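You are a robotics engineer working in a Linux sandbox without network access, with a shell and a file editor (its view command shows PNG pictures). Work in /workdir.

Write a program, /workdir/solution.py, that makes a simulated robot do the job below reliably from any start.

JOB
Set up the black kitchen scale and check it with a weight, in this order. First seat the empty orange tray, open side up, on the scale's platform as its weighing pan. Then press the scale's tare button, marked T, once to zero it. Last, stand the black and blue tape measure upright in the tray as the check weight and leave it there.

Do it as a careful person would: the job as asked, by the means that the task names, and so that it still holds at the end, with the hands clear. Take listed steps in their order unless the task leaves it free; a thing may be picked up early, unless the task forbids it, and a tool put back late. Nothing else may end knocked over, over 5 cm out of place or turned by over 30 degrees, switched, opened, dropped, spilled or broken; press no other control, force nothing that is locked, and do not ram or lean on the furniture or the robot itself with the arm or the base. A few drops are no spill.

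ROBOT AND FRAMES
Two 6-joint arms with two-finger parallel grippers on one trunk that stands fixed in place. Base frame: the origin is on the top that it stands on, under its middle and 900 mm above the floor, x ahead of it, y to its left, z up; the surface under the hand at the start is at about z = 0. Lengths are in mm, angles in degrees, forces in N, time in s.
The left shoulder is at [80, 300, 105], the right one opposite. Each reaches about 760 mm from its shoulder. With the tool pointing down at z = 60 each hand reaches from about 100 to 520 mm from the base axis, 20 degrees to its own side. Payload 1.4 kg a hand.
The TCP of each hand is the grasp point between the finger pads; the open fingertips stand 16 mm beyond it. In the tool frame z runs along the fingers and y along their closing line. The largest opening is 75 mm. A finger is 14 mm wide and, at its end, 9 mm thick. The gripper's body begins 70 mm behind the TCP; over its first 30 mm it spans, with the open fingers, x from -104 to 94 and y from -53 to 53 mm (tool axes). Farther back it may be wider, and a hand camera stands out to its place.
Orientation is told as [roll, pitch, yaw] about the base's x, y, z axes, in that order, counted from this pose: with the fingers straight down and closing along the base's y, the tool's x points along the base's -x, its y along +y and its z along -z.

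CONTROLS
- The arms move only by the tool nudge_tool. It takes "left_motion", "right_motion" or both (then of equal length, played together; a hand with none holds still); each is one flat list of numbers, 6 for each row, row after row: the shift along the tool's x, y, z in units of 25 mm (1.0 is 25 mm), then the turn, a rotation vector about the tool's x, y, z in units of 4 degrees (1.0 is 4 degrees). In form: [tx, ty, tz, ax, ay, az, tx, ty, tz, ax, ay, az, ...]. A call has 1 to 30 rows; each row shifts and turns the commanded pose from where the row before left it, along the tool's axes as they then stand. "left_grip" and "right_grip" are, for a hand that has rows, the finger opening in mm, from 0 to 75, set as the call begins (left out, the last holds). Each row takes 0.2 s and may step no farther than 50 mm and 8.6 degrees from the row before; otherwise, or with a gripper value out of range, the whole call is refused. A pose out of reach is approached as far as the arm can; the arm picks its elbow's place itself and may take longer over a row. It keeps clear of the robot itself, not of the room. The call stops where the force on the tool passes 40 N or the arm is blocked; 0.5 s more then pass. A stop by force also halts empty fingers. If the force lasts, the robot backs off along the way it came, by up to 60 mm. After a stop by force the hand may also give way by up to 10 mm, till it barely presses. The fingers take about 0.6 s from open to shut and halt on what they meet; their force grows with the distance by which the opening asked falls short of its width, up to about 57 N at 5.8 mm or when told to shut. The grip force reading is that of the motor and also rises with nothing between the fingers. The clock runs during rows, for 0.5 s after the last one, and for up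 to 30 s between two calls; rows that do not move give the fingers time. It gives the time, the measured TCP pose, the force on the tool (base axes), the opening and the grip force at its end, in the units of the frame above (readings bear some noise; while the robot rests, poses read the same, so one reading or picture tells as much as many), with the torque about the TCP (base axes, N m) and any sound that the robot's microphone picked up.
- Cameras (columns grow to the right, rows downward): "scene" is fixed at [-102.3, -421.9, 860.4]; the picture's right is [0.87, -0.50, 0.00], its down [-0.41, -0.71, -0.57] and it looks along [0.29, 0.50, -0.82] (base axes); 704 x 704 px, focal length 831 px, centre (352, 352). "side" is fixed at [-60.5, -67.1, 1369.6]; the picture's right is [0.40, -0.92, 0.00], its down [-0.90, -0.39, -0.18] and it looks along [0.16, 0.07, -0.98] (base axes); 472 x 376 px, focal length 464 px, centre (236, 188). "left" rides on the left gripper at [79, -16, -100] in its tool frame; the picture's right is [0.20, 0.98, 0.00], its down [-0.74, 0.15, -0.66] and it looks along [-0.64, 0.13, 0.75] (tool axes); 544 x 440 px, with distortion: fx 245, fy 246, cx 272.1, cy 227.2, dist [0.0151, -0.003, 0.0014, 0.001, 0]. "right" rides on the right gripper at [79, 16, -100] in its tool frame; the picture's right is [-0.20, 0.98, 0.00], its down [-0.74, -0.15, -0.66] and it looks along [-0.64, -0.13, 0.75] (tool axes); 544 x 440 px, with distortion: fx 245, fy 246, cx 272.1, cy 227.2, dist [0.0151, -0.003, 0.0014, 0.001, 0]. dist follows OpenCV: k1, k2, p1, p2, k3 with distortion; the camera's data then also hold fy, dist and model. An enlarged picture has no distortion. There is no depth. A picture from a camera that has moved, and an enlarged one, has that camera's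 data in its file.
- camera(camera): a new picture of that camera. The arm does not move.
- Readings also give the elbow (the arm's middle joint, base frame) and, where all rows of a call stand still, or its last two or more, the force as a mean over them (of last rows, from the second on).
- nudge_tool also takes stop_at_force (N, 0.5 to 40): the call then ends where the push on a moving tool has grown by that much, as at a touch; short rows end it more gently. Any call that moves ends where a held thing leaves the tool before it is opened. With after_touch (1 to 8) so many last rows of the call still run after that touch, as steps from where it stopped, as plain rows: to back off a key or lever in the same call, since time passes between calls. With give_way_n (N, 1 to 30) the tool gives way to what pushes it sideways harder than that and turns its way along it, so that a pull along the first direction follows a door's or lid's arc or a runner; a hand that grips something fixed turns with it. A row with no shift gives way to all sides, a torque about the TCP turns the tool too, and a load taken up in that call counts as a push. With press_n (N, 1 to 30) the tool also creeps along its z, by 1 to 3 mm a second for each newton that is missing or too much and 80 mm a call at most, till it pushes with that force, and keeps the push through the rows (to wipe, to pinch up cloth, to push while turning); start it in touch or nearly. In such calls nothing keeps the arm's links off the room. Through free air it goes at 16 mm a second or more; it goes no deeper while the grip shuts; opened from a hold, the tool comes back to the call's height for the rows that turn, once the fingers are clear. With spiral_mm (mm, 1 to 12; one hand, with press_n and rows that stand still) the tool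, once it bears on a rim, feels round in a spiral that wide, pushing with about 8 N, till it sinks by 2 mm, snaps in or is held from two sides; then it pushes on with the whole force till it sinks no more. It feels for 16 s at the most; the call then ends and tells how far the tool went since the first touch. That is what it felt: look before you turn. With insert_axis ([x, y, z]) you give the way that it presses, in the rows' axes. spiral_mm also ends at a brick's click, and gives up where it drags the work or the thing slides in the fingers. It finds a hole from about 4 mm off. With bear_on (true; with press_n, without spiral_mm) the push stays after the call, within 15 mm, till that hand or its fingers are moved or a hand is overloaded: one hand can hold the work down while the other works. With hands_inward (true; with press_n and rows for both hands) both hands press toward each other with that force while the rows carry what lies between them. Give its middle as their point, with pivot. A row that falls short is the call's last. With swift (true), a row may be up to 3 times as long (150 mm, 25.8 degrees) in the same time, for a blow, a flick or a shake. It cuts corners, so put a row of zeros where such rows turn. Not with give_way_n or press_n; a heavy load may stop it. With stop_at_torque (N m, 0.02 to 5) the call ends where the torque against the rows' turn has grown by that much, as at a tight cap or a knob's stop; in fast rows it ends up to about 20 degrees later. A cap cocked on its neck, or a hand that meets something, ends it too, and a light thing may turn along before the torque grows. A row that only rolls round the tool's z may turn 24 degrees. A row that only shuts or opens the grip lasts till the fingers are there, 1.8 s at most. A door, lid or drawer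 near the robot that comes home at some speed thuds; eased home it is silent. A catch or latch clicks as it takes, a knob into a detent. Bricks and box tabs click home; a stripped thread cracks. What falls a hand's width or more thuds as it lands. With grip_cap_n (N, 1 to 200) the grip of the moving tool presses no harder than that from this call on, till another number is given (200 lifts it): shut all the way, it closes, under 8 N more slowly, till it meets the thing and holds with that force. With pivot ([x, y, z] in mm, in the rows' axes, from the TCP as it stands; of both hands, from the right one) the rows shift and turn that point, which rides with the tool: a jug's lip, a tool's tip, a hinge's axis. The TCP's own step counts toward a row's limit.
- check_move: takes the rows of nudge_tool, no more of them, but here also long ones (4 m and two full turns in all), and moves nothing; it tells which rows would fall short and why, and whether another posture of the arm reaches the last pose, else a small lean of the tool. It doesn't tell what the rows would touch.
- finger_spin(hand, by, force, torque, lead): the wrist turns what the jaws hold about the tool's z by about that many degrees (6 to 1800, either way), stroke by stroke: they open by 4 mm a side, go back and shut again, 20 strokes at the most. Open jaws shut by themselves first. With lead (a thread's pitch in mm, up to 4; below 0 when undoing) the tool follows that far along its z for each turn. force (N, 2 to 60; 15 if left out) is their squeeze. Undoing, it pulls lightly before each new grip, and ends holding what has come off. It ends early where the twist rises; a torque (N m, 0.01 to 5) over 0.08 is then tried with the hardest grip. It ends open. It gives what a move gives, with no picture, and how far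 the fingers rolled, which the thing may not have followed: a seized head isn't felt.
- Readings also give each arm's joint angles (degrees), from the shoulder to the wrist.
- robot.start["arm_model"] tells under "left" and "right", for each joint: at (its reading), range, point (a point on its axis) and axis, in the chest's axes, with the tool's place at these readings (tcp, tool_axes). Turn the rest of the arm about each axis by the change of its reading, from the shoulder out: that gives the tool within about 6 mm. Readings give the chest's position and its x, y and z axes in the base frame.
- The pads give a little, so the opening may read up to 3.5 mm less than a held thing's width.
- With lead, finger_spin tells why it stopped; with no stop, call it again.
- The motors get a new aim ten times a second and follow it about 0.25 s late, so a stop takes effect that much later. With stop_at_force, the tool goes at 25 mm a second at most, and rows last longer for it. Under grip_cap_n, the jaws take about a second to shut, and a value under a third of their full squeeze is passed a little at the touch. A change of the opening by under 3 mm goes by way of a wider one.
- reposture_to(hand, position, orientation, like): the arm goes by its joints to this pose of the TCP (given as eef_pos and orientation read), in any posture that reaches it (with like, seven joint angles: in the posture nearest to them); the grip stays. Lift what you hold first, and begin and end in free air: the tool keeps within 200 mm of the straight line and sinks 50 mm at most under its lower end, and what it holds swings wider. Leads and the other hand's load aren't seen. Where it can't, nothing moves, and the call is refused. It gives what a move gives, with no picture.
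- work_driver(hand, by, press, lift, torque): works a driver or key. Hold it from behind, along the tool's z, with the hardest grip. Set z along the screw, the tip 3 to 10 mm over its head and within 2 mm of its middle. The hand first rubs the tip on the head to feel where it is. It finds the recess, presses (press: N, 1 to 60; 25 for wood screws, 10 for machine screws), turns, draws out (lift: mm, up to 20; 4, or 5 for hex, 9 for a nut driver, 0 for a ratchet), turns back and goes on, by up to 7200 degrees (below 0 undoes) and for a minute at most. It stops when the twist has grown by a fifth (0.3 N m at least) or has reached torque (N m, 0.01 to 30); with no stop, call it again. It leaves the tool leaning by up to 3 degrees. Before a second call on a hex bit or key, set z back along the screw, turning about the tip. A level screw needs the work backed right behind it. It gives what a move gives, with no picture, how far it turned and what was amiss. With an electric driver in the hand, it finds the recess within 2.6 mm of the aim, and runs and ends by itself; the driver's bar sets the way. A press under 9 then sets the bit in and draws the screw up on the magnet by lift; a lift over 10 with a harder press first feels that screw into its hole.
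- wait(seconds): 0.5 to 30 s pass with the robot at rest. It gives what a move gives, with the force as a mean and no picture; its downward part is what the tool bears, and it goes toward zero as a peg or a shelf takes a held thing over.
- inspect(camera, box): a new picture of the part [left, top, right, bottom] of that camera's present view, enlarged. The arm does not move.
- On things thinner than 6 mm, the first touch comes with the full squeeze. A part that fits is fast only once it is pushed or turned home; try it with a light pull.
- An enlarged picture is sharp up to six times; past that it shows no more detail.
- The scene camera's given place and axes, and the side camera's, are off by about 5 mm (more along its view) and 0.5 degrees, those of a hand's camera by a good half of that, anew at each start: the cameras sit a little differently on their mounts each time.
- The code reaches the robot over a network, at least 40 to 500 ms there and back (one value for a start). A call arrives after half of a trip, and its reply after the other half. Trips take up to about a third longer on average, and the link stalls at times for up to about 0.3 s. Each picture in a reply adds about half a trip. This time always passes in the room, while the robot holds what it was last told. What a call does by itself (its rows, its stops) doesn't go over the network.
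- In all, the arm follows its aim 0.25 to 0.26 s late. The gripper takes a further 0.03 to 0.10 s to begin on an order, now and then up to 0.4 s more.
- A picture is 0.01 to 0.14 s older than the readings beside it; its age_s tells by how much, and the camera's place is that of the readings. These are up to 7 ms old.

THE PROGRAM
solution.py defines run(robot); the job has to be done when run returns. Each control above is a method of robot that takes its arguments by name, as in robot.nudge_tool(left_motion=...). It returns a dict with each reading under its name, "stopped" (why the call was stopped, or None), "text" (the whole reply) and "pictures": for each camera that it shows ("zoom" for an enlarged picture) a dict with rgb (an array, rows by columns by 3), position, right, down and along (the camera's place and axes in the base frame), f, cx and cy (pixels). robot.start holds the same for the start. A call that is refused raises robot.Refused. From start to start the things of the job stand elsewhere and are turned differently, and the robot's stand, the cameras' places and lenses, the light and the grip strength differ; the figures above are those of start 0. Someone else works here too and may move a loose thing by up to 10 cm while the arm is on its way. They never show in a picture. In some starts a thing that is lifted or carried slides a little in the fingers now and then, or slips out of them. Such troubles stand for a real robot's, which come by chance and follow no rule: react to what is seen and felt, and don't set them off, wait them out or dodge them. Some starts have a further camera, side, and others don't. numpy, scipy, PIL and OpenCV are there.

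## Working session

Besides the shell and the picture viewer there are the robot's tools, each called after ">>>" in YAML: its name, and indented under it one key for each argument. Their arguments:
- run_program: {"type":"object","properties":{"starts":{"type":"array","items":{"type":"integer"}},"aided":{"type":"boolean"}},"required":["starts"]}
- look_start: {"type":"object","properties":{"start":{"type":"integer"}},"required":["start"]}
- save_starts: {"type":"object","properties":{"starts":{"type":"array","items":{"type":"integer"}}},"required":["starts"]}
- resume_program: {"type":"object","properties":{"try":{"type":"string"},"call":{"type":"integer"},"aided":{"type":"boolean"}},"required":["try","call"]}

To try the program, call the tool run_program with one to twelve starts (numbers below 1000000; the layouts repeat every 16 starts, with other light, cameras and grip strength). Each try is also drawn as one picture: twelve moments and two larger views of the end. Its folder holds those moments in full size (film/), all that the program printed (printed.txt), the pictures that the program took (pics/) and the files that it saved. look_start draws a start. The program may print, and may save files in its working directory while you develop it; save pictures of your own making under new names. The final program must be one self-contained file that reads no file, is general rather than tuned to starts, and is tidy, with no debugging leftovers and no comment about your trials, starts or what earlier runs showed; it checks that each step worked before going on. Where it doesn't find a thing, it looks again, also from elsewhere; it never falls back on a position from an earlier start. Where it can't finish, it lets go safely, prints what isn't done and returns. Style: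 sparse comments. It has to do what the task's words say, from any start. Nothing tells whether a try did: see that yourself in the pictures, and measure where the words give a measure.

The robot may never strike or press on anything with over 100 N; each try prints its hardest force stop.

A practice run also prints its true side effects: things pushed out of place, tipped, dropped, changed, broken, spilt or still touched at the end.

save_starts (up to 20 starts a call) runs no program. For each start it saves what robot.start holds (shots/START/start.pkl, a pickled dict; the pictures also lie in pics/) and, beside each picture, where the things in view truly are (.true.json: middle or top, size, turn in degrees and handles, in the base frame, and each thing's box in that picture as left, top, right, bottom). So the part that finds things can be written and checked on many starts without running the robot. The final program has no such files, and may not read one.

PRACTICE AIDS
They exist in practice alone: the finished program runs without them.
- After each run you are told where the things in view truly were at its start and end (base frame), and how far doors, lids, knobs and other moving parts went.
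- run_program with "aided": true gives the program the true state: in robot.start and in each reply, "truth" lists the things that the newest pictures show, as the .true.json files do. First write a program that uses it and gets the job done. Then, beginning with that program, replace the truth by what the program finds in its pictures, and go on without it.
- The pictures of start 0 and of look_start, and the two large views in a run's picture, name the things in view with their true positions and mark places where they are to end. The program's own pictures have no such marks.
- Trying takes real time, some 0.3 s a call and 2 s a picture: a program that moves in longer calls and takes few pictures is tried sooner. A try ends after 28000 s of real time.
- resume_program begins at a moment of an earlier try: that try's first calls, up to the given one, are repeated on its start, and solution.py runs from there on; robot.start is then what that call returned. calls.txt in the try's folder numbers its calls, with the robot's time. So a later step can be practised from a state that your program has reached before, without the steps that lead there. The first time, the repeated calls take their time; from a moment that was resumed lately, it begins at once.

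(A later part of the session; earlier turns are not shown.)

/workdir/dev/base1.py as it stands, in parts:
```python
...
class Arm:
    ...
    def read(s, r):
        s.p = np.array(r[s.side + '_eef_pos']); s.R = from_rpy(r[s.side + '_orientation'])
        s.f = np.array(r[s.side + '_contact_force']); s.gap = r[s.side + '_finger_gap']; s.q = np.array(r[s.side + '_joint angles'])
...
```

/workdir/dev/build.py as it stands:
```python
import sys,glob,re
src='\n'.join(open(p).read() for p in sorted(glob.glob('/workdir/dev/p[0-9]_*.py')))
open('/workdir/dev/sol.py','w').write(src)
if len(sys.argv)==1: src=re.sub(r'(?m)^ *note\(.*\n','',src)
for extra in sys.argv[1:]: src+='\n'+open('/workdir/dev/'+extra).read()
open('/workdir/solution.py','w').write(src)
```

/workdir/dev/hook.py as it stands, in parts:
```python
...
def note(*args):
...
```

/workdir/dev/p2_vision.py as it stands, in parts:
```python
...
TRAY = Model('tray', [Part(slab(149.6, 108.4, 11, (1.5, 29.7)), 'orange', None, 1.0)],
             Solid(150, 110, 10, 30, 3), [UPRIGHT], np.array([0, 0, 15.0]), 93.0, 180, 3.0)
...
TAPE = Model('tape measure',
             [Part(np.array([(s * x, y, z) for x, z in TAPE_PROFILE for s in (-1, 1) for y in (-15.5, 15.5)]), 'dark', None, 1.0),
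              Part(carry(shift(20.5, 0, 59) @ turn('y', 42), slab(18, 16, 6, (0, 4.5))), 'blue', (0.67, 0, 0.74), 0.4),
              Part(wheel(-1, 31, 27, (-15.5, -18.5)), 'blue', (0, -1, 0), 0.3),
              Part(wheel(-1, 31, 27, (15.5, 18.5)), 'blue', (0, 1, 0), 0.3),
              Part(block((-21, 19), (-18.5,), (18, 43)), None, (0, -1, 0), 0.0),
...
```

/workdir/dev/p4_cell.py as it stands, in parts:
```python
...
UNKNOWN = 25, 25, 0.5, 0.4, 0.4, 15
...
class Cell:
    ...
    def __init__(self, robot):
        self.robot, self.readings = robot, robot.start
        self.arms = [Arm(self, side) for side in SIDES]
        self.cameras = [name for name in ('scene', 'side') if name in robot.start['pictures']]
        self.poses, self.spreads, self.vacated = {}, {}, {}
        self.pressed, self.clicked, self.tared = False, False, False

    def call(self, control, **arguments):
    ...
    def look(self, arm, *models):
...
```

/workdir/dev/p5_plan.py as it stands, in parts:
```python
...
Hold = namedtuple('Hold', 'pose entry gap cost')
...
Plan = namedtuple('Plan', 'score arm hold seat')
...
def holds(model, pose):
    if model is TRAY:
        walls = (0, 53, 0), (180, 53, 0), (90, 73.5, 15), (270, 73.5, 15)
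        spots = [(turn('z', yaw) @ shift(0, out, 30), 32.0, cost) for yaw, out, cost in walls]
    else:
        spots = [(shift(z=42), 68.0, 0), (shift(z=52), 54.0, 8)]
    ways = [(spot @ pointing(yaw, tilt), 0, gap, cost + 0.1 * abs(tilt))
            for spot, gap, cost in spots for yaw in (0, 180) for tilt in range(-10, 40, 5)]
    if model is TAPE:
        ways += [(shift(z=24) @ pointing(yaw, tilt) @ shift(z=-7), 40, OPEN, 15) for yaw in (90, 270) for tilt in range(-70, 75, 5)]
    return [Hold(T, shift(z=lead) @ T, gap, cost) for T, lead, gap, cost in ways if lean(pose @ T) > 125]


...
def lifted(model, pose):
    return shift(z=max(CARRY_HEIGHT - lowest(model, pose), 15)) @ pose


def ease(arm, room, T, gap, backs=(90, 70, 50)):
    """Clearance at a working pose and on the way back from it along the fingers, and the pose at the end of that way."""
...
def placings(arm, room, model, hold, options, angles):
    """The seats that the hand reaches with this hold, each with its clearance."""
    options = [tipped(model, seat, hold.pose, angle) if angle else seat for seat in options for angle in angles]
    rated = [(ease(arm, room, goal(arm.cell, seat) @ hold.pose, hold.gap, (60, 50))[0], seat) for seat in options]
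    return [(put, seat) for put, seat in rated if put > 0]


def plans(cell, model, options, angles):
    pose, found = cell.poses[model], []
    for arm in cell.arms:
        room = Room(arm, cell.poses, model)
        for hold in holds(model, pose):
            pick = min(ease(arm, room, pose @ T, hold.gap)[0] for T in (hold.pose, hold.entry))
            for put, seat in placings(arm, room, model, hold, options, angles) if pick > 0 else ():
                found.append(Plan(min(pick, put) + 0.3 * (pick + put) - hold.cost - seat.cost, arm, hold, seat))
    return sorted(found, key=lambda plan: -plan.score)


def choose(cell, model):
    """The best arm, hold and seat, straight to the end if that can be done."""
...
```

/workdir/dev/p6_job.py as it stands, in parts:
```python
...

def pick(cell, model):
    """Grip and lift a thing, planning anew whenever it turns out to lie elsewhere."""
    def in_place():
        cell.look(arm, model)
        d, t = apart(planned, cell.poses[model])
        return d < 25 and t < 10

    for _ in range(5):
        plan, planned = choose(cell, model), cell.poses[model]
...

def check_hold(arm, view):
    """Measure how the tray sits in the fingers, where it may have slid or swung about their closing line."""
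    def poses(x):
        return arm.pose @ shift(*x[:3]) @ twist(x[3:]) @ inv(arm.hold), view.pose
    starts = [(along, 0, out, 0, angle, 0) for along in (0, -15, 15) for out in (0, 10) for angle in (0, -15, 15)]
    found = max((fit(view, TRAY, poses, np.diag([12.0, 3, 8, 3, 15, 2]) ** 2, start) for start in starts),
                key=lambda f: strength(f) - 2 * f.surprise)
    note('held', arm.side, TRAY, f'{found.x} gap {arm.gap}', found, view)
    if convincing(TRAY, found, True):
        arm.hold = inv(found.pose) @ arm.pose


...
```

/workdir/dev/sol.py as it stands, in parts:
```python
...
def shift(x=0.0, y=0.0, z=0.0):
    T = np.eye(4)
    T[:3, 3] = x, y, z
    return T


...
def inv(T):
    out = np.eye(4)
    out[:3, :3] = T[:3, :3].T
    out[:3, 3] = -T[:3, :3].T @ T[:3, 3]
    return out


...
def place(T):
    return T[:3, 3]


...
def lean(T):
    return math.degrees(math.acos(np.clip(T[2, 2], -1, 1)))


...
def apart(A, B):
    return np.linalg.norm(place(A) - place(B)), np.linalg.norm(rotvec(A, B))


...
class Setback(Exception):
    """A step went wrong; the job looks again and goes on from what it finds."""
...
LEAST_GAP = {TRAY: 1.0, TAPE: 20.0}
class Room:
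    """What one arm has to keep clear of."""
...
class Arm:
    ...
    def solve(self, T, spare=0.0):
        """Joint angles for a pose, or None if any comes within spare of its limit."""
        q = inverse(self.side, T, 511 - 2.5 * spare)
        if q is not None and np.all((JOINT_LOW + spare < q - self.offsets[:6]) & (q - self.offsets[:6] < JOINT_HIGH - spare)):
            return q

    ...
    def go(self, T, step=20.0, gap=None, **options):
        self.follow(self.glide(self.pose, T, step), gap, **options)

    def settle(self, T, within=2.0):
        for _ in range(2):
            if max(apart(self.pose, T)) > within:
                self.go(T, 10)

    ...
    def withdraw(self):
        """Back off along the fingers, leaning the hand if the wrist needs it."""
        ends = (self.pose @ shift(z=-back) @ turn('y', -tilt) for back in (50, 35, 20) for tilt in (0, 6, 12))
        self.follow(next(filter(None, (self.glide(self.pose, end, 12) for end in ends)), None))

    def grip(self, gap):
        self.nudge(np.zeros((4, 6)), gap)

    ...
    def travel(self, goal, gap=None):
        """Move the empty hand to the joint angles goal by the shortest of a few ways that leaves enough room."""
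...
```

View /workdir/tmp/a.png

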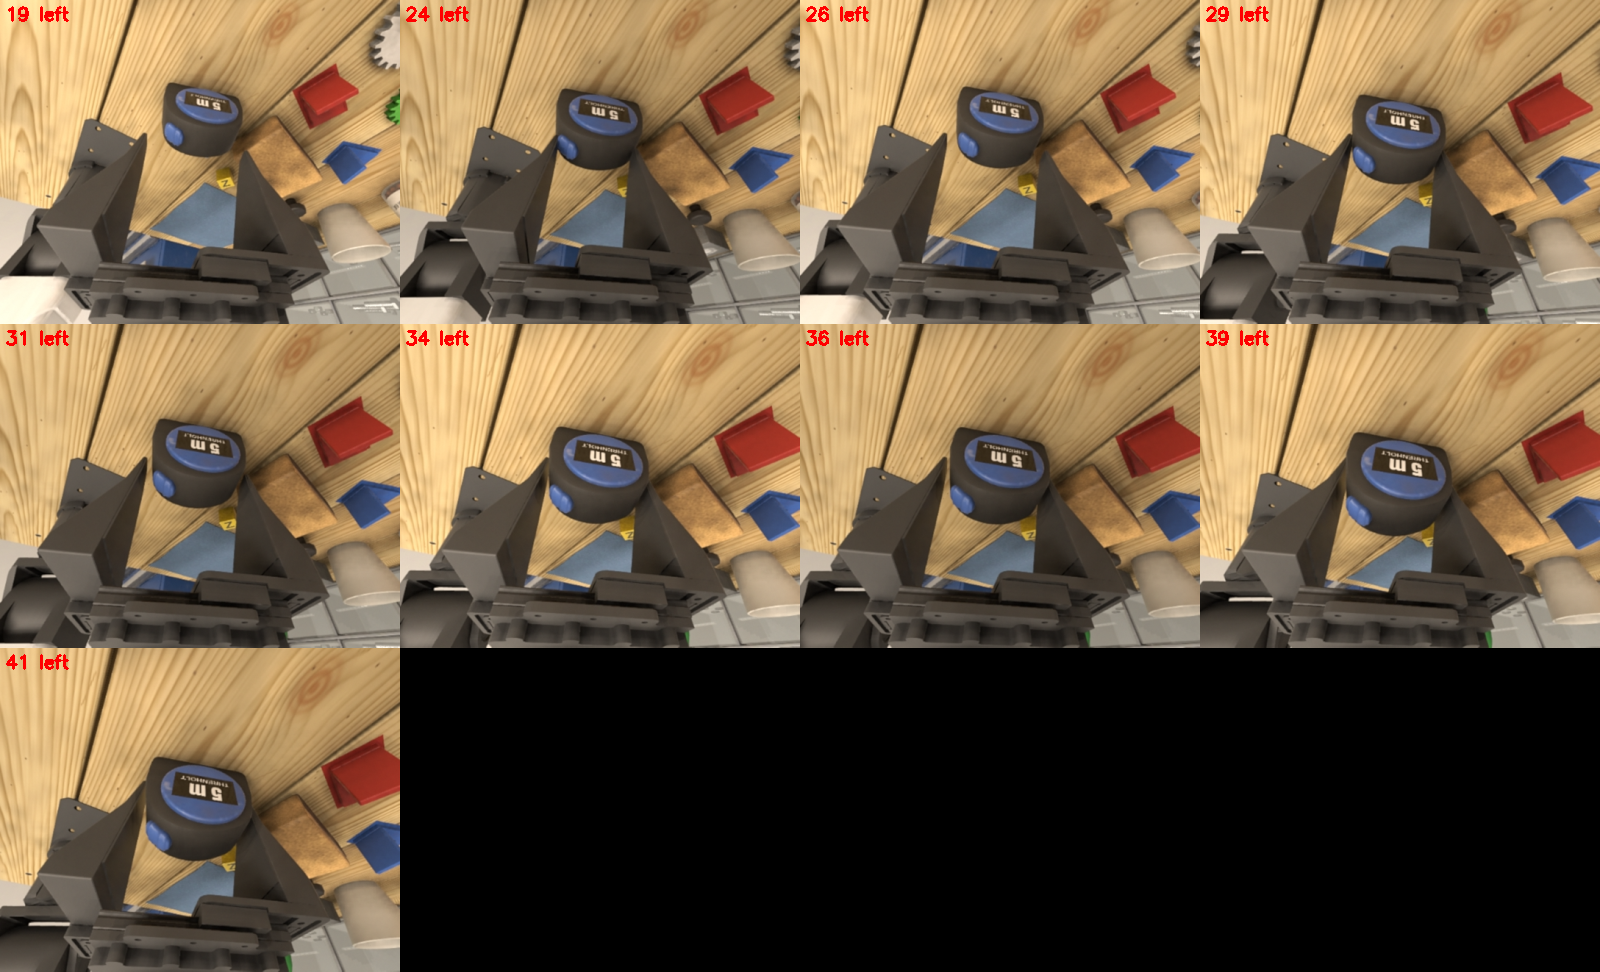

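```bash
cd /workdir/dev
python3 - <<'E'
s=open('p4_cell.py').read()
s=s.replace("self.poses, self.spreads, self.vacated = {}, {}, {}\n","self.poses, self.spreads, self.vacated = {}, {}, {}\n        self.failed_grips = []\n")
open('p4_cell.py','w').write(s)
s=open('p5_plan.py').read()
s=s.replace("""            for put, seat in placings(arm, room, model, hold, options, angles) if pick > 0 else ():
                found.append(Plan(min(pick, put) + 0.3 * (pick + put) - hold.cost - seat.cost, arm, hold, seat))""","""            cost = hold.cost + sum(40 / (1 + (math.hypot(*apart(T, pose @ hold.pose)) / 20) ** 2) for by, T in cell.failed_grips if by is arm)
            for put, seat in placings(arm, room, model, hold, options, angles) if pick > 0 else ():
                found.append(Plan(min(pick, put) + 0.3 * (pick + put) - cost - seat.cost, arm, hold, seat))""")
open('p5_plan.py','w').write(s)
s=open('p6_job.py').read()
old=s[s.index("def pick("):s.index("def check_hold")]
s=s.replace(old,'''def approach(cell, model):
    """Bring a hand close over a thing, planning anew whenever it turns out to lie elsewhere."""
    for _ in range(5):
        plan, planned = choose(cell, model), cell.poses[model]
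        arm, hold = plan.arm, plan.hold
        near = hold.entry @ shift(z=-{TRAY: 42, TAPE: 50}[model] if hold.entry is hold.pose else -25)
        cell.failed_grips.append((arm, planned @ hold.pose))
        arm.travel(arm.solve(ease(arm, Room(arm, cell.poses, model), planned @ hold.entry, hold.gap)[1]), hold.gap)
        for close in (False, True):
            cell.look(arm, model)
            distance, angle = apart(planned, cell.poses[model])
            if distance > 25 or angle > 10:
                cell.failed_grips.pop()
                arm.withdraw() if close else None
                break
            arm.settle(cell.poses[model] @ near)
        else:
            return plan
    raise Setback(f'the {model.name} does not stay in place')


def pick(cell, model):
    plan = approach(cell, model)
    arm, hold = plan.arm, plan.hold
    if hold.entry is not hold.pose:
        arm.go(cell.poses[model] @ hold.entry, 6, stop_at_force=16)
        cell.look(arm, model)
        arm.settle(cell.poses[model] @ hold.entry, 1.0)
    pose, cell.spreads[model] = cell.poses[model], UNKNOWN
    arm.go(pose @ hold.pose, 6, stop_at_force=16)
    if apart(arm.pose, pose @ hold.pose)[0] > 8:
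        raise Setback(f'the fingers did not get round the {model.name}')
    arm.grip(0)
    note('gripped', arm.gap, place(inv(pose) @ arm.pose))
    if arm.gap < LEAST_GAP[model]:
        raise Setback(f'the fingers missed the {model.name}')
    cell.failed_grips.pop()
    del cell.poses[model]
    if lean(pose) < 3 and place(pose)[2] < 3:
        cell.vacated[model] = pose
    arm.held, arm.hold = model, inv(pose) @ arm.pose
    arm.go(lifted(model, pose) @ arm.hold, 12)
    return plan


''')
s=s.replace("""                arm.withdraw() if close else None
""","""                if close:
                    arm.withdraw()
""").replace("distance, angle = apart(planned, cell.poses[model])\n            if distance > 25","off, angle = apart(planned, cell.poses[model])\n            if off > 25")
s=s.replace("near = hold.entry @ shift(z=-{TRAY: 42, TAPE: 50}[model] if hold.entry is hold.pose else -25)","near = hold.entry @ shift(z=-(42 if model is TRAY else 50 if hold.entry is hold.pose else 35))")
open('p6_job.py','w').write(s)
s=open('p5_plan.py').read()
s=s.replace("Hold(T, shift(z=lead) @ T, gap, cost)","Hold(T, shift(z=lead) @ T if lead else T, gap, cost)")
open('p5_plan.py','w').write(s)
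E
python3 build.py hook.py
cat > brief.sh <<'E'
#!/bin/bash
# brief.sh RUN [regex]: key notes of every start of a run
for d in /workdir/runs/$1*; do echo "== $(basename $d)"; grep -E "${2:-gripped|set down|SETB|plan|seat |pressed|digits|! [^N]|reach|thud|Trace|Error}" $d/notes.txt | grep -v ' true ' | sed -e 's/the tray is not seated on the platform/A/; s/the scale is not zeroed/B/; s/the tape measure does not stand in the tray/C/; s/; the commanded.*//; s/tape measure/tape/; s/; it went on.*//; s/  */ /g' | cut -c1-150; done
E
chmod +x brief.sh
```

```text
(no output)
```

>>> run_program:
  starts: [25,27,20,21,28,30,31,23]
  aided: true

```text
start 25: the program ran to its end; ended at 123 s after 73 calls; force stops 0; side effects: none; picture: runs/011_start25/film.png
truly, at the start (base frame, mm): printed tray middle [240.0, 59.0, 15.0], turned 0.0 degrees; kitchen scale pan top [498.0, 20.0, 18.0], turned -90.0 degrees; kitchen scale tare button middle [394.0, -35.0, 19.0], slid to -0.0 (shut 0.0, open 2.0); tape measure middle [113.0, 44.0, 33.0], turned 2.0 degrees; dryer heat dial middle [432.0, 250.0, 57.0], turned to 0.0 degrees (shut 0.0, open 180.0); dryer start button middle [435.0, 380.0, 53.0], slid to -0.0 (shut 0.0, open 2.0); printed block middle [450.0, -300.0, 18.0], turned -90.0 degrees; failed print middle [370.0, 253.0, 9.0], turned -90.0 degrees; printed knob middle [350.0, -225.0, 13.0], turned 132.0 degrees; glass cleaner bottle middle [480.0, -420.0, 112.0], turned 110.0 degrees; printed cup middle [450.0, -200.0, 38.0], turned -90.0 degrees; cleaning cloth middle [298.0, -372.0, 1.0]; spool dryer middle [559.0, 310.0, 46.0], turned -90.0 degrees; glass cleaner bottle trigger middle [490.0, -449.0, 180.0], turned to -0.0 degrees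 (shut 0.0, open 20.0); printed cube middle [270.0, -235.0, 10.0], turned 95.0 degrees; pair of laser goggles middle [299.0, 364.0, 25.0], turned -86.0 degrees
truly, at the end (base frame, mm): printed tray middle [501.0, 20.0, 33.0], turned -90.0 degrees; kitchen scale pan top [498.0, 20.0, 18.0], turned -90.0 degrees; kitchen scale tare button middle [394.0, -35.0, 19.0], slid to -0.0 (shut 0.0, open 2.0); tape measure middle [503.0, 22.0, 55.0], turned 60.0 degrees; plywood coaster middle [225.0, 480.0, 3.0], turned -87.0 degrees; pair of laser goggles middle [299.0, 364.0, 25.0], turned -86.0 degrees; engraver power switch middle [237.0, 655.0, 52.0], turned to -12.0 degrees (shut -12.0, open 12.0); engraver mains cord middle [322.0, 561.0, 21.0]; cleaning cloth middle [298.0, -372.0, 1.0]; clip lever middle [387.0, 449.0, 10.0], turned to -0.0 degrees (shut 0.0, open 35.0); binder clip middle [384.0, 447.0, 5.0], turned -60.0 degrees; engraver start button middle [238.0, 720.0, 53.0], slid to -0.0 (shut 0.0, open 2.0); clip lever middle [201.0, 237.0, 10.0], turned to -0.0 degrees (shut 0.0, open 35.0); dryer start button middle [435.0, 380.0, 53.0], slid to -0.0 (shut 0.0, open 2.0); glue stick cap middle [230.0, 180.0, 79.0], turned -90.0 degrees; printed cube middle [210.0, -235.0, 10.0], turned 58.0 degrees
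truly, parts that move: kitchen scale tare button slides from 0 (shut) to 2 (open) mm: -0 at the start, -0 to -0 on the way, -0 at the end; dryer heat dial turns from 0 (shut) to 180 (open) degrees: 0 at the start, 0 to 0 on the way, 0 at the end; dryer start button slides from 0 (shut) to 2 (open) mm: -0 at the start, -0 to -0 on the way, -0 at the end; glass cleaner bottle trigger turns from 0 (shut) to 20 (open) degrees: -0 at the start, -0 to -0 on the way, -0 at the end; engraver power switch turns from -12 (shut) to 12 (open) degrees: -12 at the start, -12 to -12 on the way, -12 at the end; clip lever turns from 0 (shut) to 35 (open) degrees: -0 at the start, -0 to -0 on the way, -0 at the end; engraver start button slides from 0 (shut) to 2 (open) mm: -0 at the start, -0 to -0 on the way, -0 at the end; clip lever turns from 0 (shut) to 35 (open) degrees: -0 at the start, -0 to -0 on the way, -0 at the end
Done.

start 27: the program ran to its end; ended at 111 s after 59 calls; force stops 0; side effects: none; picture: runs/011_start27/film.png
truly, at the start (base frame, mm): printed tray middle [240.0, 159.0, 15.0], turned 0.0 degrees; kitchen scale pan top [498.0, 120.0, 18.0], turned -90.0 degrees; kitchen scale tare button middle [394.0, 65.0, 19.0], slid to -0.0 (shut 0.0, open 2.0); tape measure middle [83.0, -7.0, 33.0], turned -84.0 degrees; dryer heat dial middle [432.0, 350.0, 57.0], turned to 0.0 degrees (shut 0.0, open 180.0); failed print middle [370.0, 353.0, 9.0], turned -90.0 degrees; scorched coaster middle [350.0, 265.0, 3.0], turned -82.0 degrees; cleaning cloth middle [298.0, -272.0, 1.0]; sponge middle [510.0, 248.0, 16.0]; glue stick cap middle [230.0, 280.0, 79.0], turned -90.0 degrees; glass cleaner bottle middle [480.0, -320.0,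 112.0], turned 110.0 degrees; glue stick middle [230.0, 280.0, 39.0], turned -90.0 degrees; dryer start button middle [435.0, 480.0, 53.0], slid to -0.0 (shut 0.0, open 2.0); glass cleaner bottle trigger middle [490.0, -349.0, 180.0], turned to -0.0 degrees (shut 0.0, open 20.0); spool dryer middle [559.0, 410.0, 46.0], turned -90.0 degrees; printed cube middle [270.0, -135.0, 10.0], turned 95.0 degrees
truly, at the end (base frame, mm): printed tray middle [503.0, 119.0, 33.0], turned -90.0 degrees; kitchen scale pan top [498.0, 120.0, 18.0], turned -90.0 degrees; kitchen scale tare button middle [394.0, 65.0, 19.0], slid to -0.0 (shut 0.0, open 2.0); tape measure middle [83.0, -7.0, 33.0], turned -84.0 degrees; printed bracket middle [220.0, 5.0, 20.0], turned -16.0 degrees; printed gear middle [220.0, 75.0, 4.0], turned -90.0 degrees; sanding block middle [240.0, -70.0, 15.0], turned -10.0 degrees; printed cube middle [210.0, -135.0, 10.0], turned 58.0 degrees; printed cube middle [270.0, -135.0, 10.0], turned 95.0 degrees; printed gear middle [295.0, 60.0, 4.0], turned -53.0 degrees; printed bracket middle [325.0, -15.0, 20.0], turned 21.0 degrees; printed knob middle [350.0, -125.0, 13.0], turned 132.0 degrees; cleaning cloth middle [298.0, -272.0, 1.0]; glue stick cap middle [230.0, 280.0, 79.0], turned -90.0 degrees; glue stick middle [230.0, 280.0, 39.0], turned -90.0 degrees; glass cleaner bottle trigger middle [490.0, -349.0, 180.0], turned to -0.0 degrees (shut 0.0, open 20.0)
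truly, parts that move: kitchen scale tare button slides from 0 (shut) to 2 (open) mm: -0 at the start, -0 to -0 on the way, -0 at the end; dryer heat dial turns from 0 (shut) to 180 (open) degrees: 0 at the start, 0 to 0 on the way, 0 at the end; dryer start button slides from 0 (shut) to 2 (open) mm: -0 at the start, -0 to -0 on the way, -0 at the end; glass cleaner bottle trigger turns from 0 (shut) to 20 (open) degrees: -0 at the start, -0 to -0 on the way, -0 at the end; clip lever turns from 0 (shut) to 35 (open) degrees: -0 at the start, -0 to -0 on the way, -0 at the end; clip lever turns from 0 (shut) to 35 (open) degrees: -0 at the start, -0 to -0 on the way, -0 at the end; clip lever turns from 0 (shut) to 35 (open) degrees: -0 at the start, -0 to -0 on the way, -0 at the end; dryer lid turns from 0 (shut) to 100 (open) degrees: -0 at the start, -0 to -0 on the way, -0 at the end
Setback: the fingers did not get round the tape measure.
Setback: no free way for the left arm.
Setback: no free way for the left arm.
Setback: no free way for the left arm.
Setback: no free way for the left arm.
Setback: no free way for the left arm.
Setback: no free way for the left arm.
Setback: no free way for the left arm.
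Setback: no free way for the left arm.
Setback: no free way for the left arm.
Setback: no free way for the left arm.
Setback: no free way for the left arm.
Setback: no free way for the left arm.
Setback: no free way for the left arm.
Setback: no free way for the left arm.
Setback: no free way for the left arm.
Setback: no free way for the left arm.
Setback: no free way for the left arm.
Not done: the tape measure does not stand in the tray.

start 20: the program ran to its end; ended at 186 s after 97 calls; force stops 0; side effects: none; picture: runs/011_start20/film.png
truly, at the start (base frame, mm): printed tray middle [190.0, 109.0, 15.0], turned 0.0 degrees; kitchen scale pan top [448.0, 70.0, 18.0], turned -90.0 degrees; kitchen scale tare button middle [344.0, 15.0, 19.0], slid to -0.0 (shut 0.0, open 2.0); tape measure middle [26.0, -139.0, 33.0], turned -18.0 degrees; dryer heat dial middle [382.0, 300.0, 57.0], turned to 0.0 degrees (shut 0.0, open 180.0); printed block middle [400.0, -250.0, 18.0], turned -90.0 degrees; printed cup middle [400.0, -150.0, 38.0], turned -90.0 degrees; failed print middle [320.0, 303.0, 9.0], turned -90.0 degrees; printed knob middle [300.0, -175.0, 13.0], turned 132.0 degrees; glass cleaner bottle middle [430.0, -370.0, 112.0], turned 110.0 degrees; dryer lid middle [533.0, 360.0, 98.0], turned to -0.0 degrees (shut 0.0, open 100.0); dryer start button middle [385.0, 430.0, 53.0], slid to -0.0 (shut 0.0, open 2.0); spool dryer middle [509.0, 360.0, 46.0], turned -90.0 degrees; sponge middle [460.0, 198.0, 16.0]; lid middle [410.0, -50.0, 94.0], turned -90.0 degrees; scorched coaster middle [300.0, 215.0, 3.0], turned -82.0 degrees
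truly, at the end (base frame, mm): printed tray middle [455.0, 73.0, 33.0], turned -90.0 degrees; kitchen scale pan top [448.0, 70.0, 18.0], turned -90.0 degrees; kitchen scale tare button middle [344.0, 15.0, 19.0], slid to -0.0 (shut 0.0, open 2.0); tape measure middle [453.0, 73.0, 55.0], turned -164.0 degrees; pair of laser goggles middle [249.0, 414.0, 25.0], turned -86.0 degrees; plywood coaster middle [175.0, 530.0, 3.0], turned -87.0 degrees; engraver mains cord middle [272.0, 611.0, 21.0]; clip lever middle [337.0, 499.0, 10.0], turned to -0.0 degrees (shut 0.0, open 35.0); cleaning cloth middle [248.0, -322.0, 1.0]; binder clip middle [334.0, 497.0, 5.0], turned -60.0 degrees; dryer start button middle [385.0, 430.0, 53.0], slid to -0.0 (shut 0.0, open 2.0); clip lever middle [151.0, 287.0, 10.0], turned to -0.0 degrees (shut 0.0, open 35.0); glue stick cap middle [180.0, 230.0, 79.0], turned -90.0 degrees; binder clip middle [151.0, 284.0, 5.0], turned 10.0 degrees; glass cleaner bottle middle [430.0, -370.0, 112.0], turned 110.0 degrees; glue stick middle [180.0, 230.0, 39.0], turned -90.0 degrees
truly, parts that move: kitchen scale tare button slides from 0 (shut) to 2 (open) mm: -0 at the start, -0 to -0 on the way, -0 at the end; dryer heat dial turns from 0 (shut) to 180 (open) degrees: 0 at the start, 0 to 0 on the way, 0 at the end; dryer lid turns from 0 (shut) to 100 (open) degrees: -0 at the start, -0 to -0 on the way, -0 at the end; dryer start button slides from 0 (shut) to 2 (open) mm: -0 at the start, -0 to -0 on the way, -0 at the end; glass cleaner bottle trigger turns from 0 (shut) to 20 (open) degrees: -0 at the start, -0 to -0 on the way, -0 at the end; clip lever turns from 0 (shut) to 35 (open) degrees: -0 at the start, -0 to -0 on the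 way, -0 at the end; clip lever turns from 0 (shut) to 35 (open) degrees: -0 at the start, -0 to -0 on the way, -0 at the end; engraver power switch turns from -12 (shut) to 12 (open) degrees: -12 at the start, -12 to -12 on the way, -12 at the end
Done.

start 21: the program ran to its end; ended at 127 s after 75 calls; force stops 0; side effects: none; picture: runs/011_start21/film.png
truly, at the start (base frame, mm): printed tray middle [240.0, 109.0, 15.0], turned 0.0 degrees; kitchen scale pan top [498.0, 70.0, 18.0], turned -90.0 degrees; kitchen scale tare button middle [394.0, 15.0, 19.0], slid to -0.0 (shut 0.0, open 2.0); tape measure middle [72.0, -76.0, 33.0], turned -18.0 degrees; dryer heat dial middle [432.0, 300.0, 57.0], turned to 0.0 degrees (shut 0.0, open 180.0); failed print middle [370.0, 303.0, 9.0], turned -90.0 degrees; printed knob middle [350.0, -175.0, 13.0], turned 132.0 degrees; printed block middle [450.0, -250.0, 18.0], turned -90.0 degrees; printed cup middle [450.0, -150.0, 38.0], turned -90.0 degrees; dryer start button middle [435.0, 430.0, 53.0], slid to -0.0 (shut 0.0, open 2.0); scorched coaster middle [350.0, 215.0, 3.0], turned -82.0 degrees; glass cleaner bottle middle [480.0, -370.0, 112.0], turned 110.0 degrees; printed cube middle [270.0, -185.0, 10.0], turned 95.0 degrees; spool dryer middle [559.0, 360.0, 46.0], turned -90.0 degrees; sponge middle [510.0, 198.0, 16.0]; cleaning cloth middle [298.0, -322.0, 1.0]
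truly, at the end (base frame, mm): printed tray middle [500.0, 74.0, 33.0], turned -90.0 degrees; kitchen scale pan top [498.0, 70.0, 18.0], turned -90.0 degrees; kitchen scale tare button middle [394.0, 15.0, 19.0], slid to -0.0 (shut 0.0, open 2.0); tape measure middle [501.0, 75.0, 55.0], turned -15.0 degrees; pair of laser goggles middle [299.0, 414.0, 25.0], turned -86.0 degrees; plywood coaster middle [225.0, 530.0, 3.0], turned -87.0 degrees; cleaning cloth middle [298.0, -322.0, 1.0]; clip lever middle [201.0, 287.0, 10.0], turned to -0.0 degrees (shut 0.0, open 35.0); engraver mains cord middle [322.0, 611.0, 21.0]; glue stick cap middle [230.0, 230.0, 79.0], turned -90.0 degrees; binder clip middle [201.0, 284.0, 5.0], turned 10.0 degrees; clip lever middle [387.0, 499.0, 10.0], turned to -0.0 degrees (shut 0.0, open 35.0); glue stick middle [230.0, 230.0, 39.0], turned -90.0 degrees; glass cleaner bottle trigger middle [490.0, -399.0, 180.0], turned to -0.0 degrees (shut 0.0, open 20.0); failed print middle [370.0, 303.0, 9.0], turned -90.0 degrees; glass cleaner bottle middle [480.0, -370.0, 112.0], turned 110.0 degrees
truly, parts that move: kitchen scale tare button slides from 0 (shut) to 2 (open) mm: -0 at the start, -0 to -0 on the way, -0 at the end; dryer heat dial turns from 0 (shut) to 180 (open) degrees: 0 at the start, 0 to 0 on the way, 0 at the end; dryer start button slides from 0 (shut) to 2 (open) mm: -0 at the start, -0 to -0 on the way, -0 at the end; glass cleaner bottle trigger turns from 0 (shut) to 20 (open) degrees: -0 at the start, -0 to -0 on the way, -0 at the end; clip lever turns from 0 (shut) to 35 (open) degrees: -0 at the start, -0 to -0 on the way, -0 at the end; clip lever turns from 0 (shut) to 35 (open) degrees: -0 at the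 start, -0 to -0 on the way, -0 at the end; clip lever turns from 0 (shut) to 35 (open) degrees: -0 at the start, -0 to -0 on the way, -0 at the end; dryer lid turns from 0 (shut) to 100 (open) degrees: -0 at the start, -0 to -0 on the way, -0 at the end
Done.

start 28: the program ran to its end; ended at 161 s after 83 calls; force stops 0; side effects: none; picture: runs/011_start28/film.png
truly, at the start (base frame, mm): printed tray middle [240.0, 159.0, 15.0], turned 0.0 degrees; kitchen scale pan top [498.0, 120.0, 18.0], turned -90.0 degrees; kitchen scale tare button middle [394.0, 65.0, 19.0], slid to -0.0 (shut 0.0, open 2.0); tape measure middle [25.0, 124.0, 33.0], turned -41.0 degrees; dryer heat dial middle [432.0, 350.0, 57.0], turned to 0.0 degrees (shut 0.0, open 180.0); failed print middle [370.0, 353.0, 9.0], turned -90.0 degrees; scorched coaster middle [350.0, 265.0, 3.0], turned -82.0 degrees; cleaning cloth middle [298.0, -272.0, 1.0]; sponge middle [510.0, 248.0, 16.0]; glue stick cap middle [230.0, 280.0, 79.0], turned -90.0 degrees; glass cleaner bottle middle [480.0, -320.0, 112.0], turned 110.0 degrees; glue stick middle [230.0, 280.0, 39.0], turned -90.0 degrees; glass cleaner bottle trigger middle [490.0, -349.0, 180.0], turned to -0.0 degrees (shut 0.0, open 20.0); dryer start button middle [435.0, 480.0, 53.0], slid to -0.0 (shut 0.0, open 2.0); spool dryer middle [559.0, 410.0, 46.0], turned -90.0 degrees; printed cube middle [270.0, -135.0, 10.0], turned 95.0 degrees
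truly, at the end (base frame, mm): printed tray middle [501.0, 122.0, 33.0], turned -90.0 degrees; kitchen scale pan top [498.0, 120.0, 18.0], turned -90.0 degrees; kitchen scale tare button middle [394.0, 65.0, 19.0], slid to -0.0 (shut 0.0, open 2.0); tape measure middle [504.0, 123.0, 55.0], turned 46.0 degrees; pair of laser goggles middle [299.0, 464.0, 25.0], turned -86.0 degrees; glue stick cap middle [230.0, 280.0, 79.0], turned -90.0 degrees; plywood coaster middle [225.0, 580.0, 3.0], turned -87.0 degrees; clip lever middle [201.0, 337.0, 10.0], turned to -0.0 degrees (shut 0.0, open 35.0); binder clip middle [201.0, 334.0, 5.0], turned 10.0 degrees; glue stick middle [230.0, 280.0, 39.0], turned -90.0 degrees; dryer start button middle [435.0, 480.0, 53.0], slid to -0.0 (shut 0.0, open 2.0); clip lever middle [387.0, 549.0, 10.0], turned to -0.0 degrees (shut 0.0, open 35.0); failed print middle [370.0, 353.0, 9.0], turned -90.0 degrees; binder clip middle [384.0, 547.0, 5.0], turned -60.0 degrees; engraver mains cord middle [322.0, 661.0, 21.0]; cleaning cloth middle [298.0, -272.0, 1.0]
truly, parts that move: kitchen scale tare button slides from 0 (shut) to 2 (open) mm: -0 at the start, -0 to -0 on the way, -0 at the end; dryer heat dial turns from 0 (shut) to 180 (open) degrees: 0 at the start, 0 to 0 on the way, 0 at the end; glass cleaner bottle trigger turns from 0 (shut) to 20 (open) degrees: -0 at the start, -0 to -0 on the way, -0 at the end; dryer start button slides from 0 (shut) to 2 (open) mm: -0 at the start, -0 to -0 on the way, -0 at the end; clip lever turns from 0 (shut) to 35 (open) degrees: -0 at the start, -0 to -0 on the way, -0 at the end; clip lever turns from 0 (shut) to 35 (open) degrees: -0 at the start, -0 to -0 on the way, -0 at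 the end; clip lever turns from 0 (shut) to 35 (open) degrees: -0 at the start, -0 to -0 on the way, -0 at the end; dryer lid turns from 0 (shut) to 100 (open) degrees: -0 at the start, -0 to -0 on the way, -0 at the end
Setback: the tape measure is not where it was.
Done.

start 30: the program ran to its end; ended at 139 s after 77 calls; force stops 0; side effects: none; picture: runs/011_start30/film.png
truly, at the start (base frame, mm): printed tray middle [190.0, 59.0, 15.0], turned 0.0 degrees; kitchen scale pan top [448.0, 20.0, 18.0], turned -90.0 degrees; kitchen scale tare button middle [344.0, -35.0, 19.0], slid to -0.0 (shut 0.0, open 2.0); tape measure middle [17.0, -113.0, 33.0], turned 73.0 degrees; dryer heat dial middle [382.0, 250.0, 57.0], turned to 0.0 degrees (shut 0.0, open 180.0); printed cup middle [400.0, -200.0, 38.0], turned -90.0 degrees; dryer start button middle [385.0, 380.0, 53.0], slid to -0.0 (shut 0.0, open 2.0); lid middle [410.0, -100.0, 94.0], turned -90.0 degrees; printed block middle [400.0, -300.0, 18.0], turned -90.0 degrees; dryer lid middle [533.0, 310.0, 98.0], turned to -0.0 degrees (shut 0.0, open 100.0); printed knob middle [300.0, -225.0, 13.0], turned 132.0 degrees; spool dryer middle [509.0, 310.0, 46.0], turned -90.0 degrees; bead jar middle [410.0, -100.0, 49.0], turned -90.0 degrees; failed print middle [320.0, 253.0, 9.0], turned -90.0 degrees; bolt middle [576.0, -262.0, 119.0], turned -83.0 degrees; sponge middle [460.0, 148.0, 16.0]
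truly, at the end (base frame, mm): printed tray middle [448.0, 23.0, 33.0], turned -90.0 degrees; kitchen scale pan top [448.0, 20.0, 18.0], turned -90.0 degrees; kitchen scale tare button middle [344.0, -35.0, 19.0], slid to -0.0 (shut 0.0, open 2.0); tape measure middle [456.0, 23.0, 55.0], turned -1.0 degrees; plywood coaster middle [175.0, 480.0, 3.0], turned -87.0 degrees; pair of laser goggles middle [249.0, 364.0, 25.0], turned -86.0 degrees; engraver mains cord middle [272.0, 561.0, 21.0]; cleaning cloth middle [248.0, -372.0, 1.0]; glass cleaner bottle trigger middle [440.0, -449.0, 180.0], turned to -0.0 degrees (shut 0.0, open 20.0); clip lever middle [337.0, 449.0, 10.0], turned to -0.0 degrees (shut 0.0, open 35.0); binder clip middle [334.0, 447.0, 5.0], turned -60.0 degrees; glass cleaner bottle middle [430.0, -420.0, 112.0], turned 110.0 degrees; dryer start button middle [385.0, 380.0, 53.0], slid to -0.0 (shut 0.0, open 2.0); engraver plug middle [420.0, 548.0, 48.0], turned -90.0 degrees; printed cube middle [160.0, -235.0, 10.0], turned 58.0 degrees; clip lever middle [151.0, 237.0, 10.0], turned to -0.0 degrees (shut 0.0, open 35.0)
truly, parts that move: kitchen scale tare button slides from 0 (shut) to 2 (open) mm: -0 at the start, -0 to -0 on the way, -0 at the end; dryer heat dial turns from 0 (shut) to 180 (open) degrees: 0 at the start, 0 to 0 on the way, 0 at the end; dryer start button slides from 0 (shut) to 2 (open) mm: -0 at the start, -0 to -0 on the way, -0 at the end; dryer lid turns from 0 (shut) to 100 (open) degrees: -0 at the start, -0 to -0 on the way, -0 at the end; clip lever turns from 0 (shut) to 35 (open) degrees: -0 at the start, -0 to -0 on the way, -0 at the end; clip lever turns from 0 (shut) to 35 (open) degrees: -0 at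 the start, -0 to -0 on the way, -0 at the end; clip lever turns from 0 (shut) to 35 (open) degrees: -0 at the start, -0 to -0 on the way, -0 at the end; glass cleaner bottle trigger turns from 0 (shut) to 20 (open) degrees: -0 at the start, -0 to -0 on the way, -0 at the end
Done.

start 31: the program ran to its end; ended at 131 s after 81 calls; force stops 0; side effects: none; picture: runs/011_start31/film.png
truly, at the start (base frame, mm): printed tray middle [240.0, 59.0, 15.0], turned 0.0 degrees; kitchen scale pan top [498.0, 20.0, 18.0], turned -90.0 degrees; kitchen scale tare button middle [394.0, -35.0, 19.0], slid to -0.0 (shut 0.0, open 2.0); tape measure middle [10.0, -120.0, 33.0], turned -180.0 degrees; dryer heat dial middle [432.0, 250.0, 57.0], turned to 0.0 degrees (shut 0.0, open 180.0); dryer start button middle [435.0, 380.0, 53.0], slid to -0.0 (shut 0.0, open 2.0); printed block middle [450.0, -300.0, 18.0], turned -90.0 degrees; failed print middle [370.0, 253.0, 9.0], turned -90.0 degrees; printed knob middle [350.0, -225.0, 13.0], turned 132.0 degrees; glass cleaner bottle middle [480.0, -420.0, 112.0], turned 110.0 degrees; printed cup middle [450.0, -200.0, 38.0], turned -90.0 degrees; spool dryer middle [559.0, 310.0, 46.0], turned -90.0 degrees; cleaning cloth middle [298.0, -372.0, 1.0]; glass cleaner bottle trigger middle [490.0, -449.0, 180.0], turned to -0.0 degrees (shut 0.0, open 20.0); pair of laser goggles middle [299.0, 364.0, 25.0], turned -86.0 degrees; scorched coaster middle [350.0, 165.0, 3.0], turned -82.0 degrees
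truly, at the end (base frame, mm): printed tray middle [504.0, 20.0, 33.0], turned -90.0 degrees; kitchen scale pan top [498.0, 20.0, 18.0], turned -90.0 degrees; kitchen scale tare button middle [394.0, -35.0, 19.0], slid to -0.0 (shut 0.0, open 2.0); tape measure middle [509.0, 20.0, 55.0], turned -18.0 degrees; plywood coaster middle [225.0, 480.0, 3.0], turned -87.0 degrees; pair of laser goggles middle [299.0, 364.0, 25.0], turned -86.0 degrees; engraver power switch middle [237.0, 655.0, 52.0], turned to -12.0 degrees (shut -12.0, open 12.0); engraver mains cord middle [322.0, 561.0, 21.0]; cleaning cloth middle [298.0, -372.0, 1.0]; clip lever middle [387.0, 449.0, 10.0], turned to -0.0 degrees (shut 0.0, open 35.0); binder clip middle [384.0, 447.0, 5.0], turned -60.0 degrees; dryer start button middle [435.0, 380.0, 53.0], slid to -0.0 (shut 0.0, open 2.0); clip lever middle [201.0, 237.0, 10.0], turned to -0.0 degrees (shut 0.0, open 35.0); printed cube middle [210.0, -235.0, 10.0], turned 58.0 degrees; binder clip middle [201.0, 234.0, 5.0], turned 10.0 degrees; glue stick cap middle [230.0, 180.0, 79.0], turned -90.0 degrees
truly, parts that move: kitchen scale tare button slides from 0 (shut) to 2 (open) mm: -0 at the start, -0 to -0 on the way, -0 at the end; dryer heat dial turns from 0 (shut) to 180 (open) degrees: 0 at the start, 0 to 0 on the way, 0 at the end; dryer start button slides from 0 (shut) to 2 (open) mm: -0 at the start, -0 to -0 on the way, -0 at the end; glass cleaner bottle trigger turns from 0 (shut) to 20 (open) degrees: -0 at the start, -0 to -0 on the way, -0 at the end; engraver power switch turns from -12 (shut) to 12 (open) degrees: -12 at the start, -12 to -12 on the way, -12 at the end; clip lever turns from 0 (shut) to 35 (open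) degrees: -0 at the start, -0 to -0 on the way, -0 at the end; clip lever turns from 0 (shut) to 35 (open) degrees: -0 at the start, -0 to -0 on the way, -0 at the end; engraver start button slides from 0 (shut) to 2 (open) mm: -0 at the start, -0 to -0 on the way, -0 at the end
Done.

start 23: the program ran to its end; ended at 127 s after 71 calls; force stops 0; side effects: none; picture: runs/011_start23/film.png
truly, at the start (base frame, mm): printed tray middle [212.0, -369.0, 15.0], turned -177.0 degrees; kitchen scale pan top [498.0, -430.0, 18.0], turned -90.0 degrees; kitchen scale tare button middle [394.0, -485.0, 19.0], slid to -0.0 (shut 0.0, open 2.0); tape measure middle [-10.0, -550.0, 33.0], turned 166.0 degrees; engraver start button middle [238.0, 270.0, 53.0], slid to -0.0 (shut 0.0, open 2.0); printed bracket middle [220.0, -545.0, 20.0], turned -16.0 degrees; laser head middle [441.0, 265.0, 147.0], slid to -0.0 (shut 0.0, open 310.0); engraver power switch middle [237.0, 205.0, 52.0], turned to -12.0 degrees (shut -12.0, open 12.0); printed gear middle [220.0, -475.0, 4.0], turned -90.0 degrees; sanding block middle [240.0, -620.0, 15.0], turned -10.0 degrees; printed cube middle [210.0, -685.0, 10.0], turned 58.0 degrees; printed gear middle [295.0, -490.0, 4.0], turned -53.0 degrees; printed bracket middle [325.0, -565.0, 20.0], turned 21.0 degrees; engraver gantry middle [452.0, 436.0, 117.0], slid to -0.0 (shut -80.0, open 110.0); printed cube middle [270.0, -685.0, 10.0], turned 95.0 degrees; engraver mains cord middle [322.0, 111.0, 21.0]
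truly, at the end (base frame, mm): printed tray middle [498.0, -427.0, 33.0], turned 90.0 degrees; kitchen scale pan top [498.0, -430.0, 18.0], turned -90.0 degrees; kitchen scale tare button middle [394.0, -485.0, 19.0], slid to -0.0 (shut 0.0, open 2.0); tape measure middle [502.0, -425.0, 55.0], turned -15.0 degrees; printed gear middle [220.0, -475.0, 4.0], turned -90.0 degrees; printed bracket middle [220.0, -545.0, 20.0], turned -16.0 degrees; printed gear middle [295.0, -490.0, 4.0], turned -53.0 degrees; glue stick cap middle [230.0, -270.0, 79.0], turned -90.0 degrees; sanding block middle [240.0, -620.0, 15.0], turned -10.0 degrees; engraver start button middle [238.0, 270.0, 53.0], slid to -0.0 (shut 0.0, open 2.0); printed bracket middle [325.0, -565.0, 20.0], turned 21.0 degrees; printed cube middle [210.0, -685.0, 10.0], turned 58.0 degrees; engraver gantry middle [452.0, 436.0, 117.0], slid to -0.0 (shut -80.0, open 110.0); printed cube middle [270.0, -685.0, 10.0], turned 95.0 degrees; engraver power switch middle [237.0, 205.0, 52.0], turned to -12.0 degrees (shut -12.0, open 12.0); lid middle [460.0, -550.0, 94.0], turned -90.0 degrees
truly, parts that move: kitchen scale tare button slides from 0 (shut) to 2 (open) mm: -0 at the start, -0 to -0 on the way, -0 at the end; engraver start button slides from 0 (shut) to 2 (open) mm: -0 at the start, -0 to -0 on the way, -0 at the end; laser head slides from 0 (shut) to 310 (open) mm: -0 at the start, -0 to -0 on the way, -0 at the end; engraver power switch turns from -12 (shut) to 12 (open) degrees: -12 at the start, -12 to -12 on the way, -12 at the end; engraver gantry slides from -80 (shut) to 110 (open) mm: -0 at the start, -0 to -0 on the way, -0 at the end; dryer heat dial turns from 0 (shut) to 180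 (open) degrees: 0 at the start, 0 to 0 on the way, 0 at the end; clip lever turns from 0 (shut) to 35 (open) degrees: -0 at the start, -0 to -0 on the way, -0 at the end; middle left small parts cabinet drawer slides from 0 (shut) to 125 (open) mm: 0 at the start, 0 to 0 on the way, 0 at the end
Done.
```

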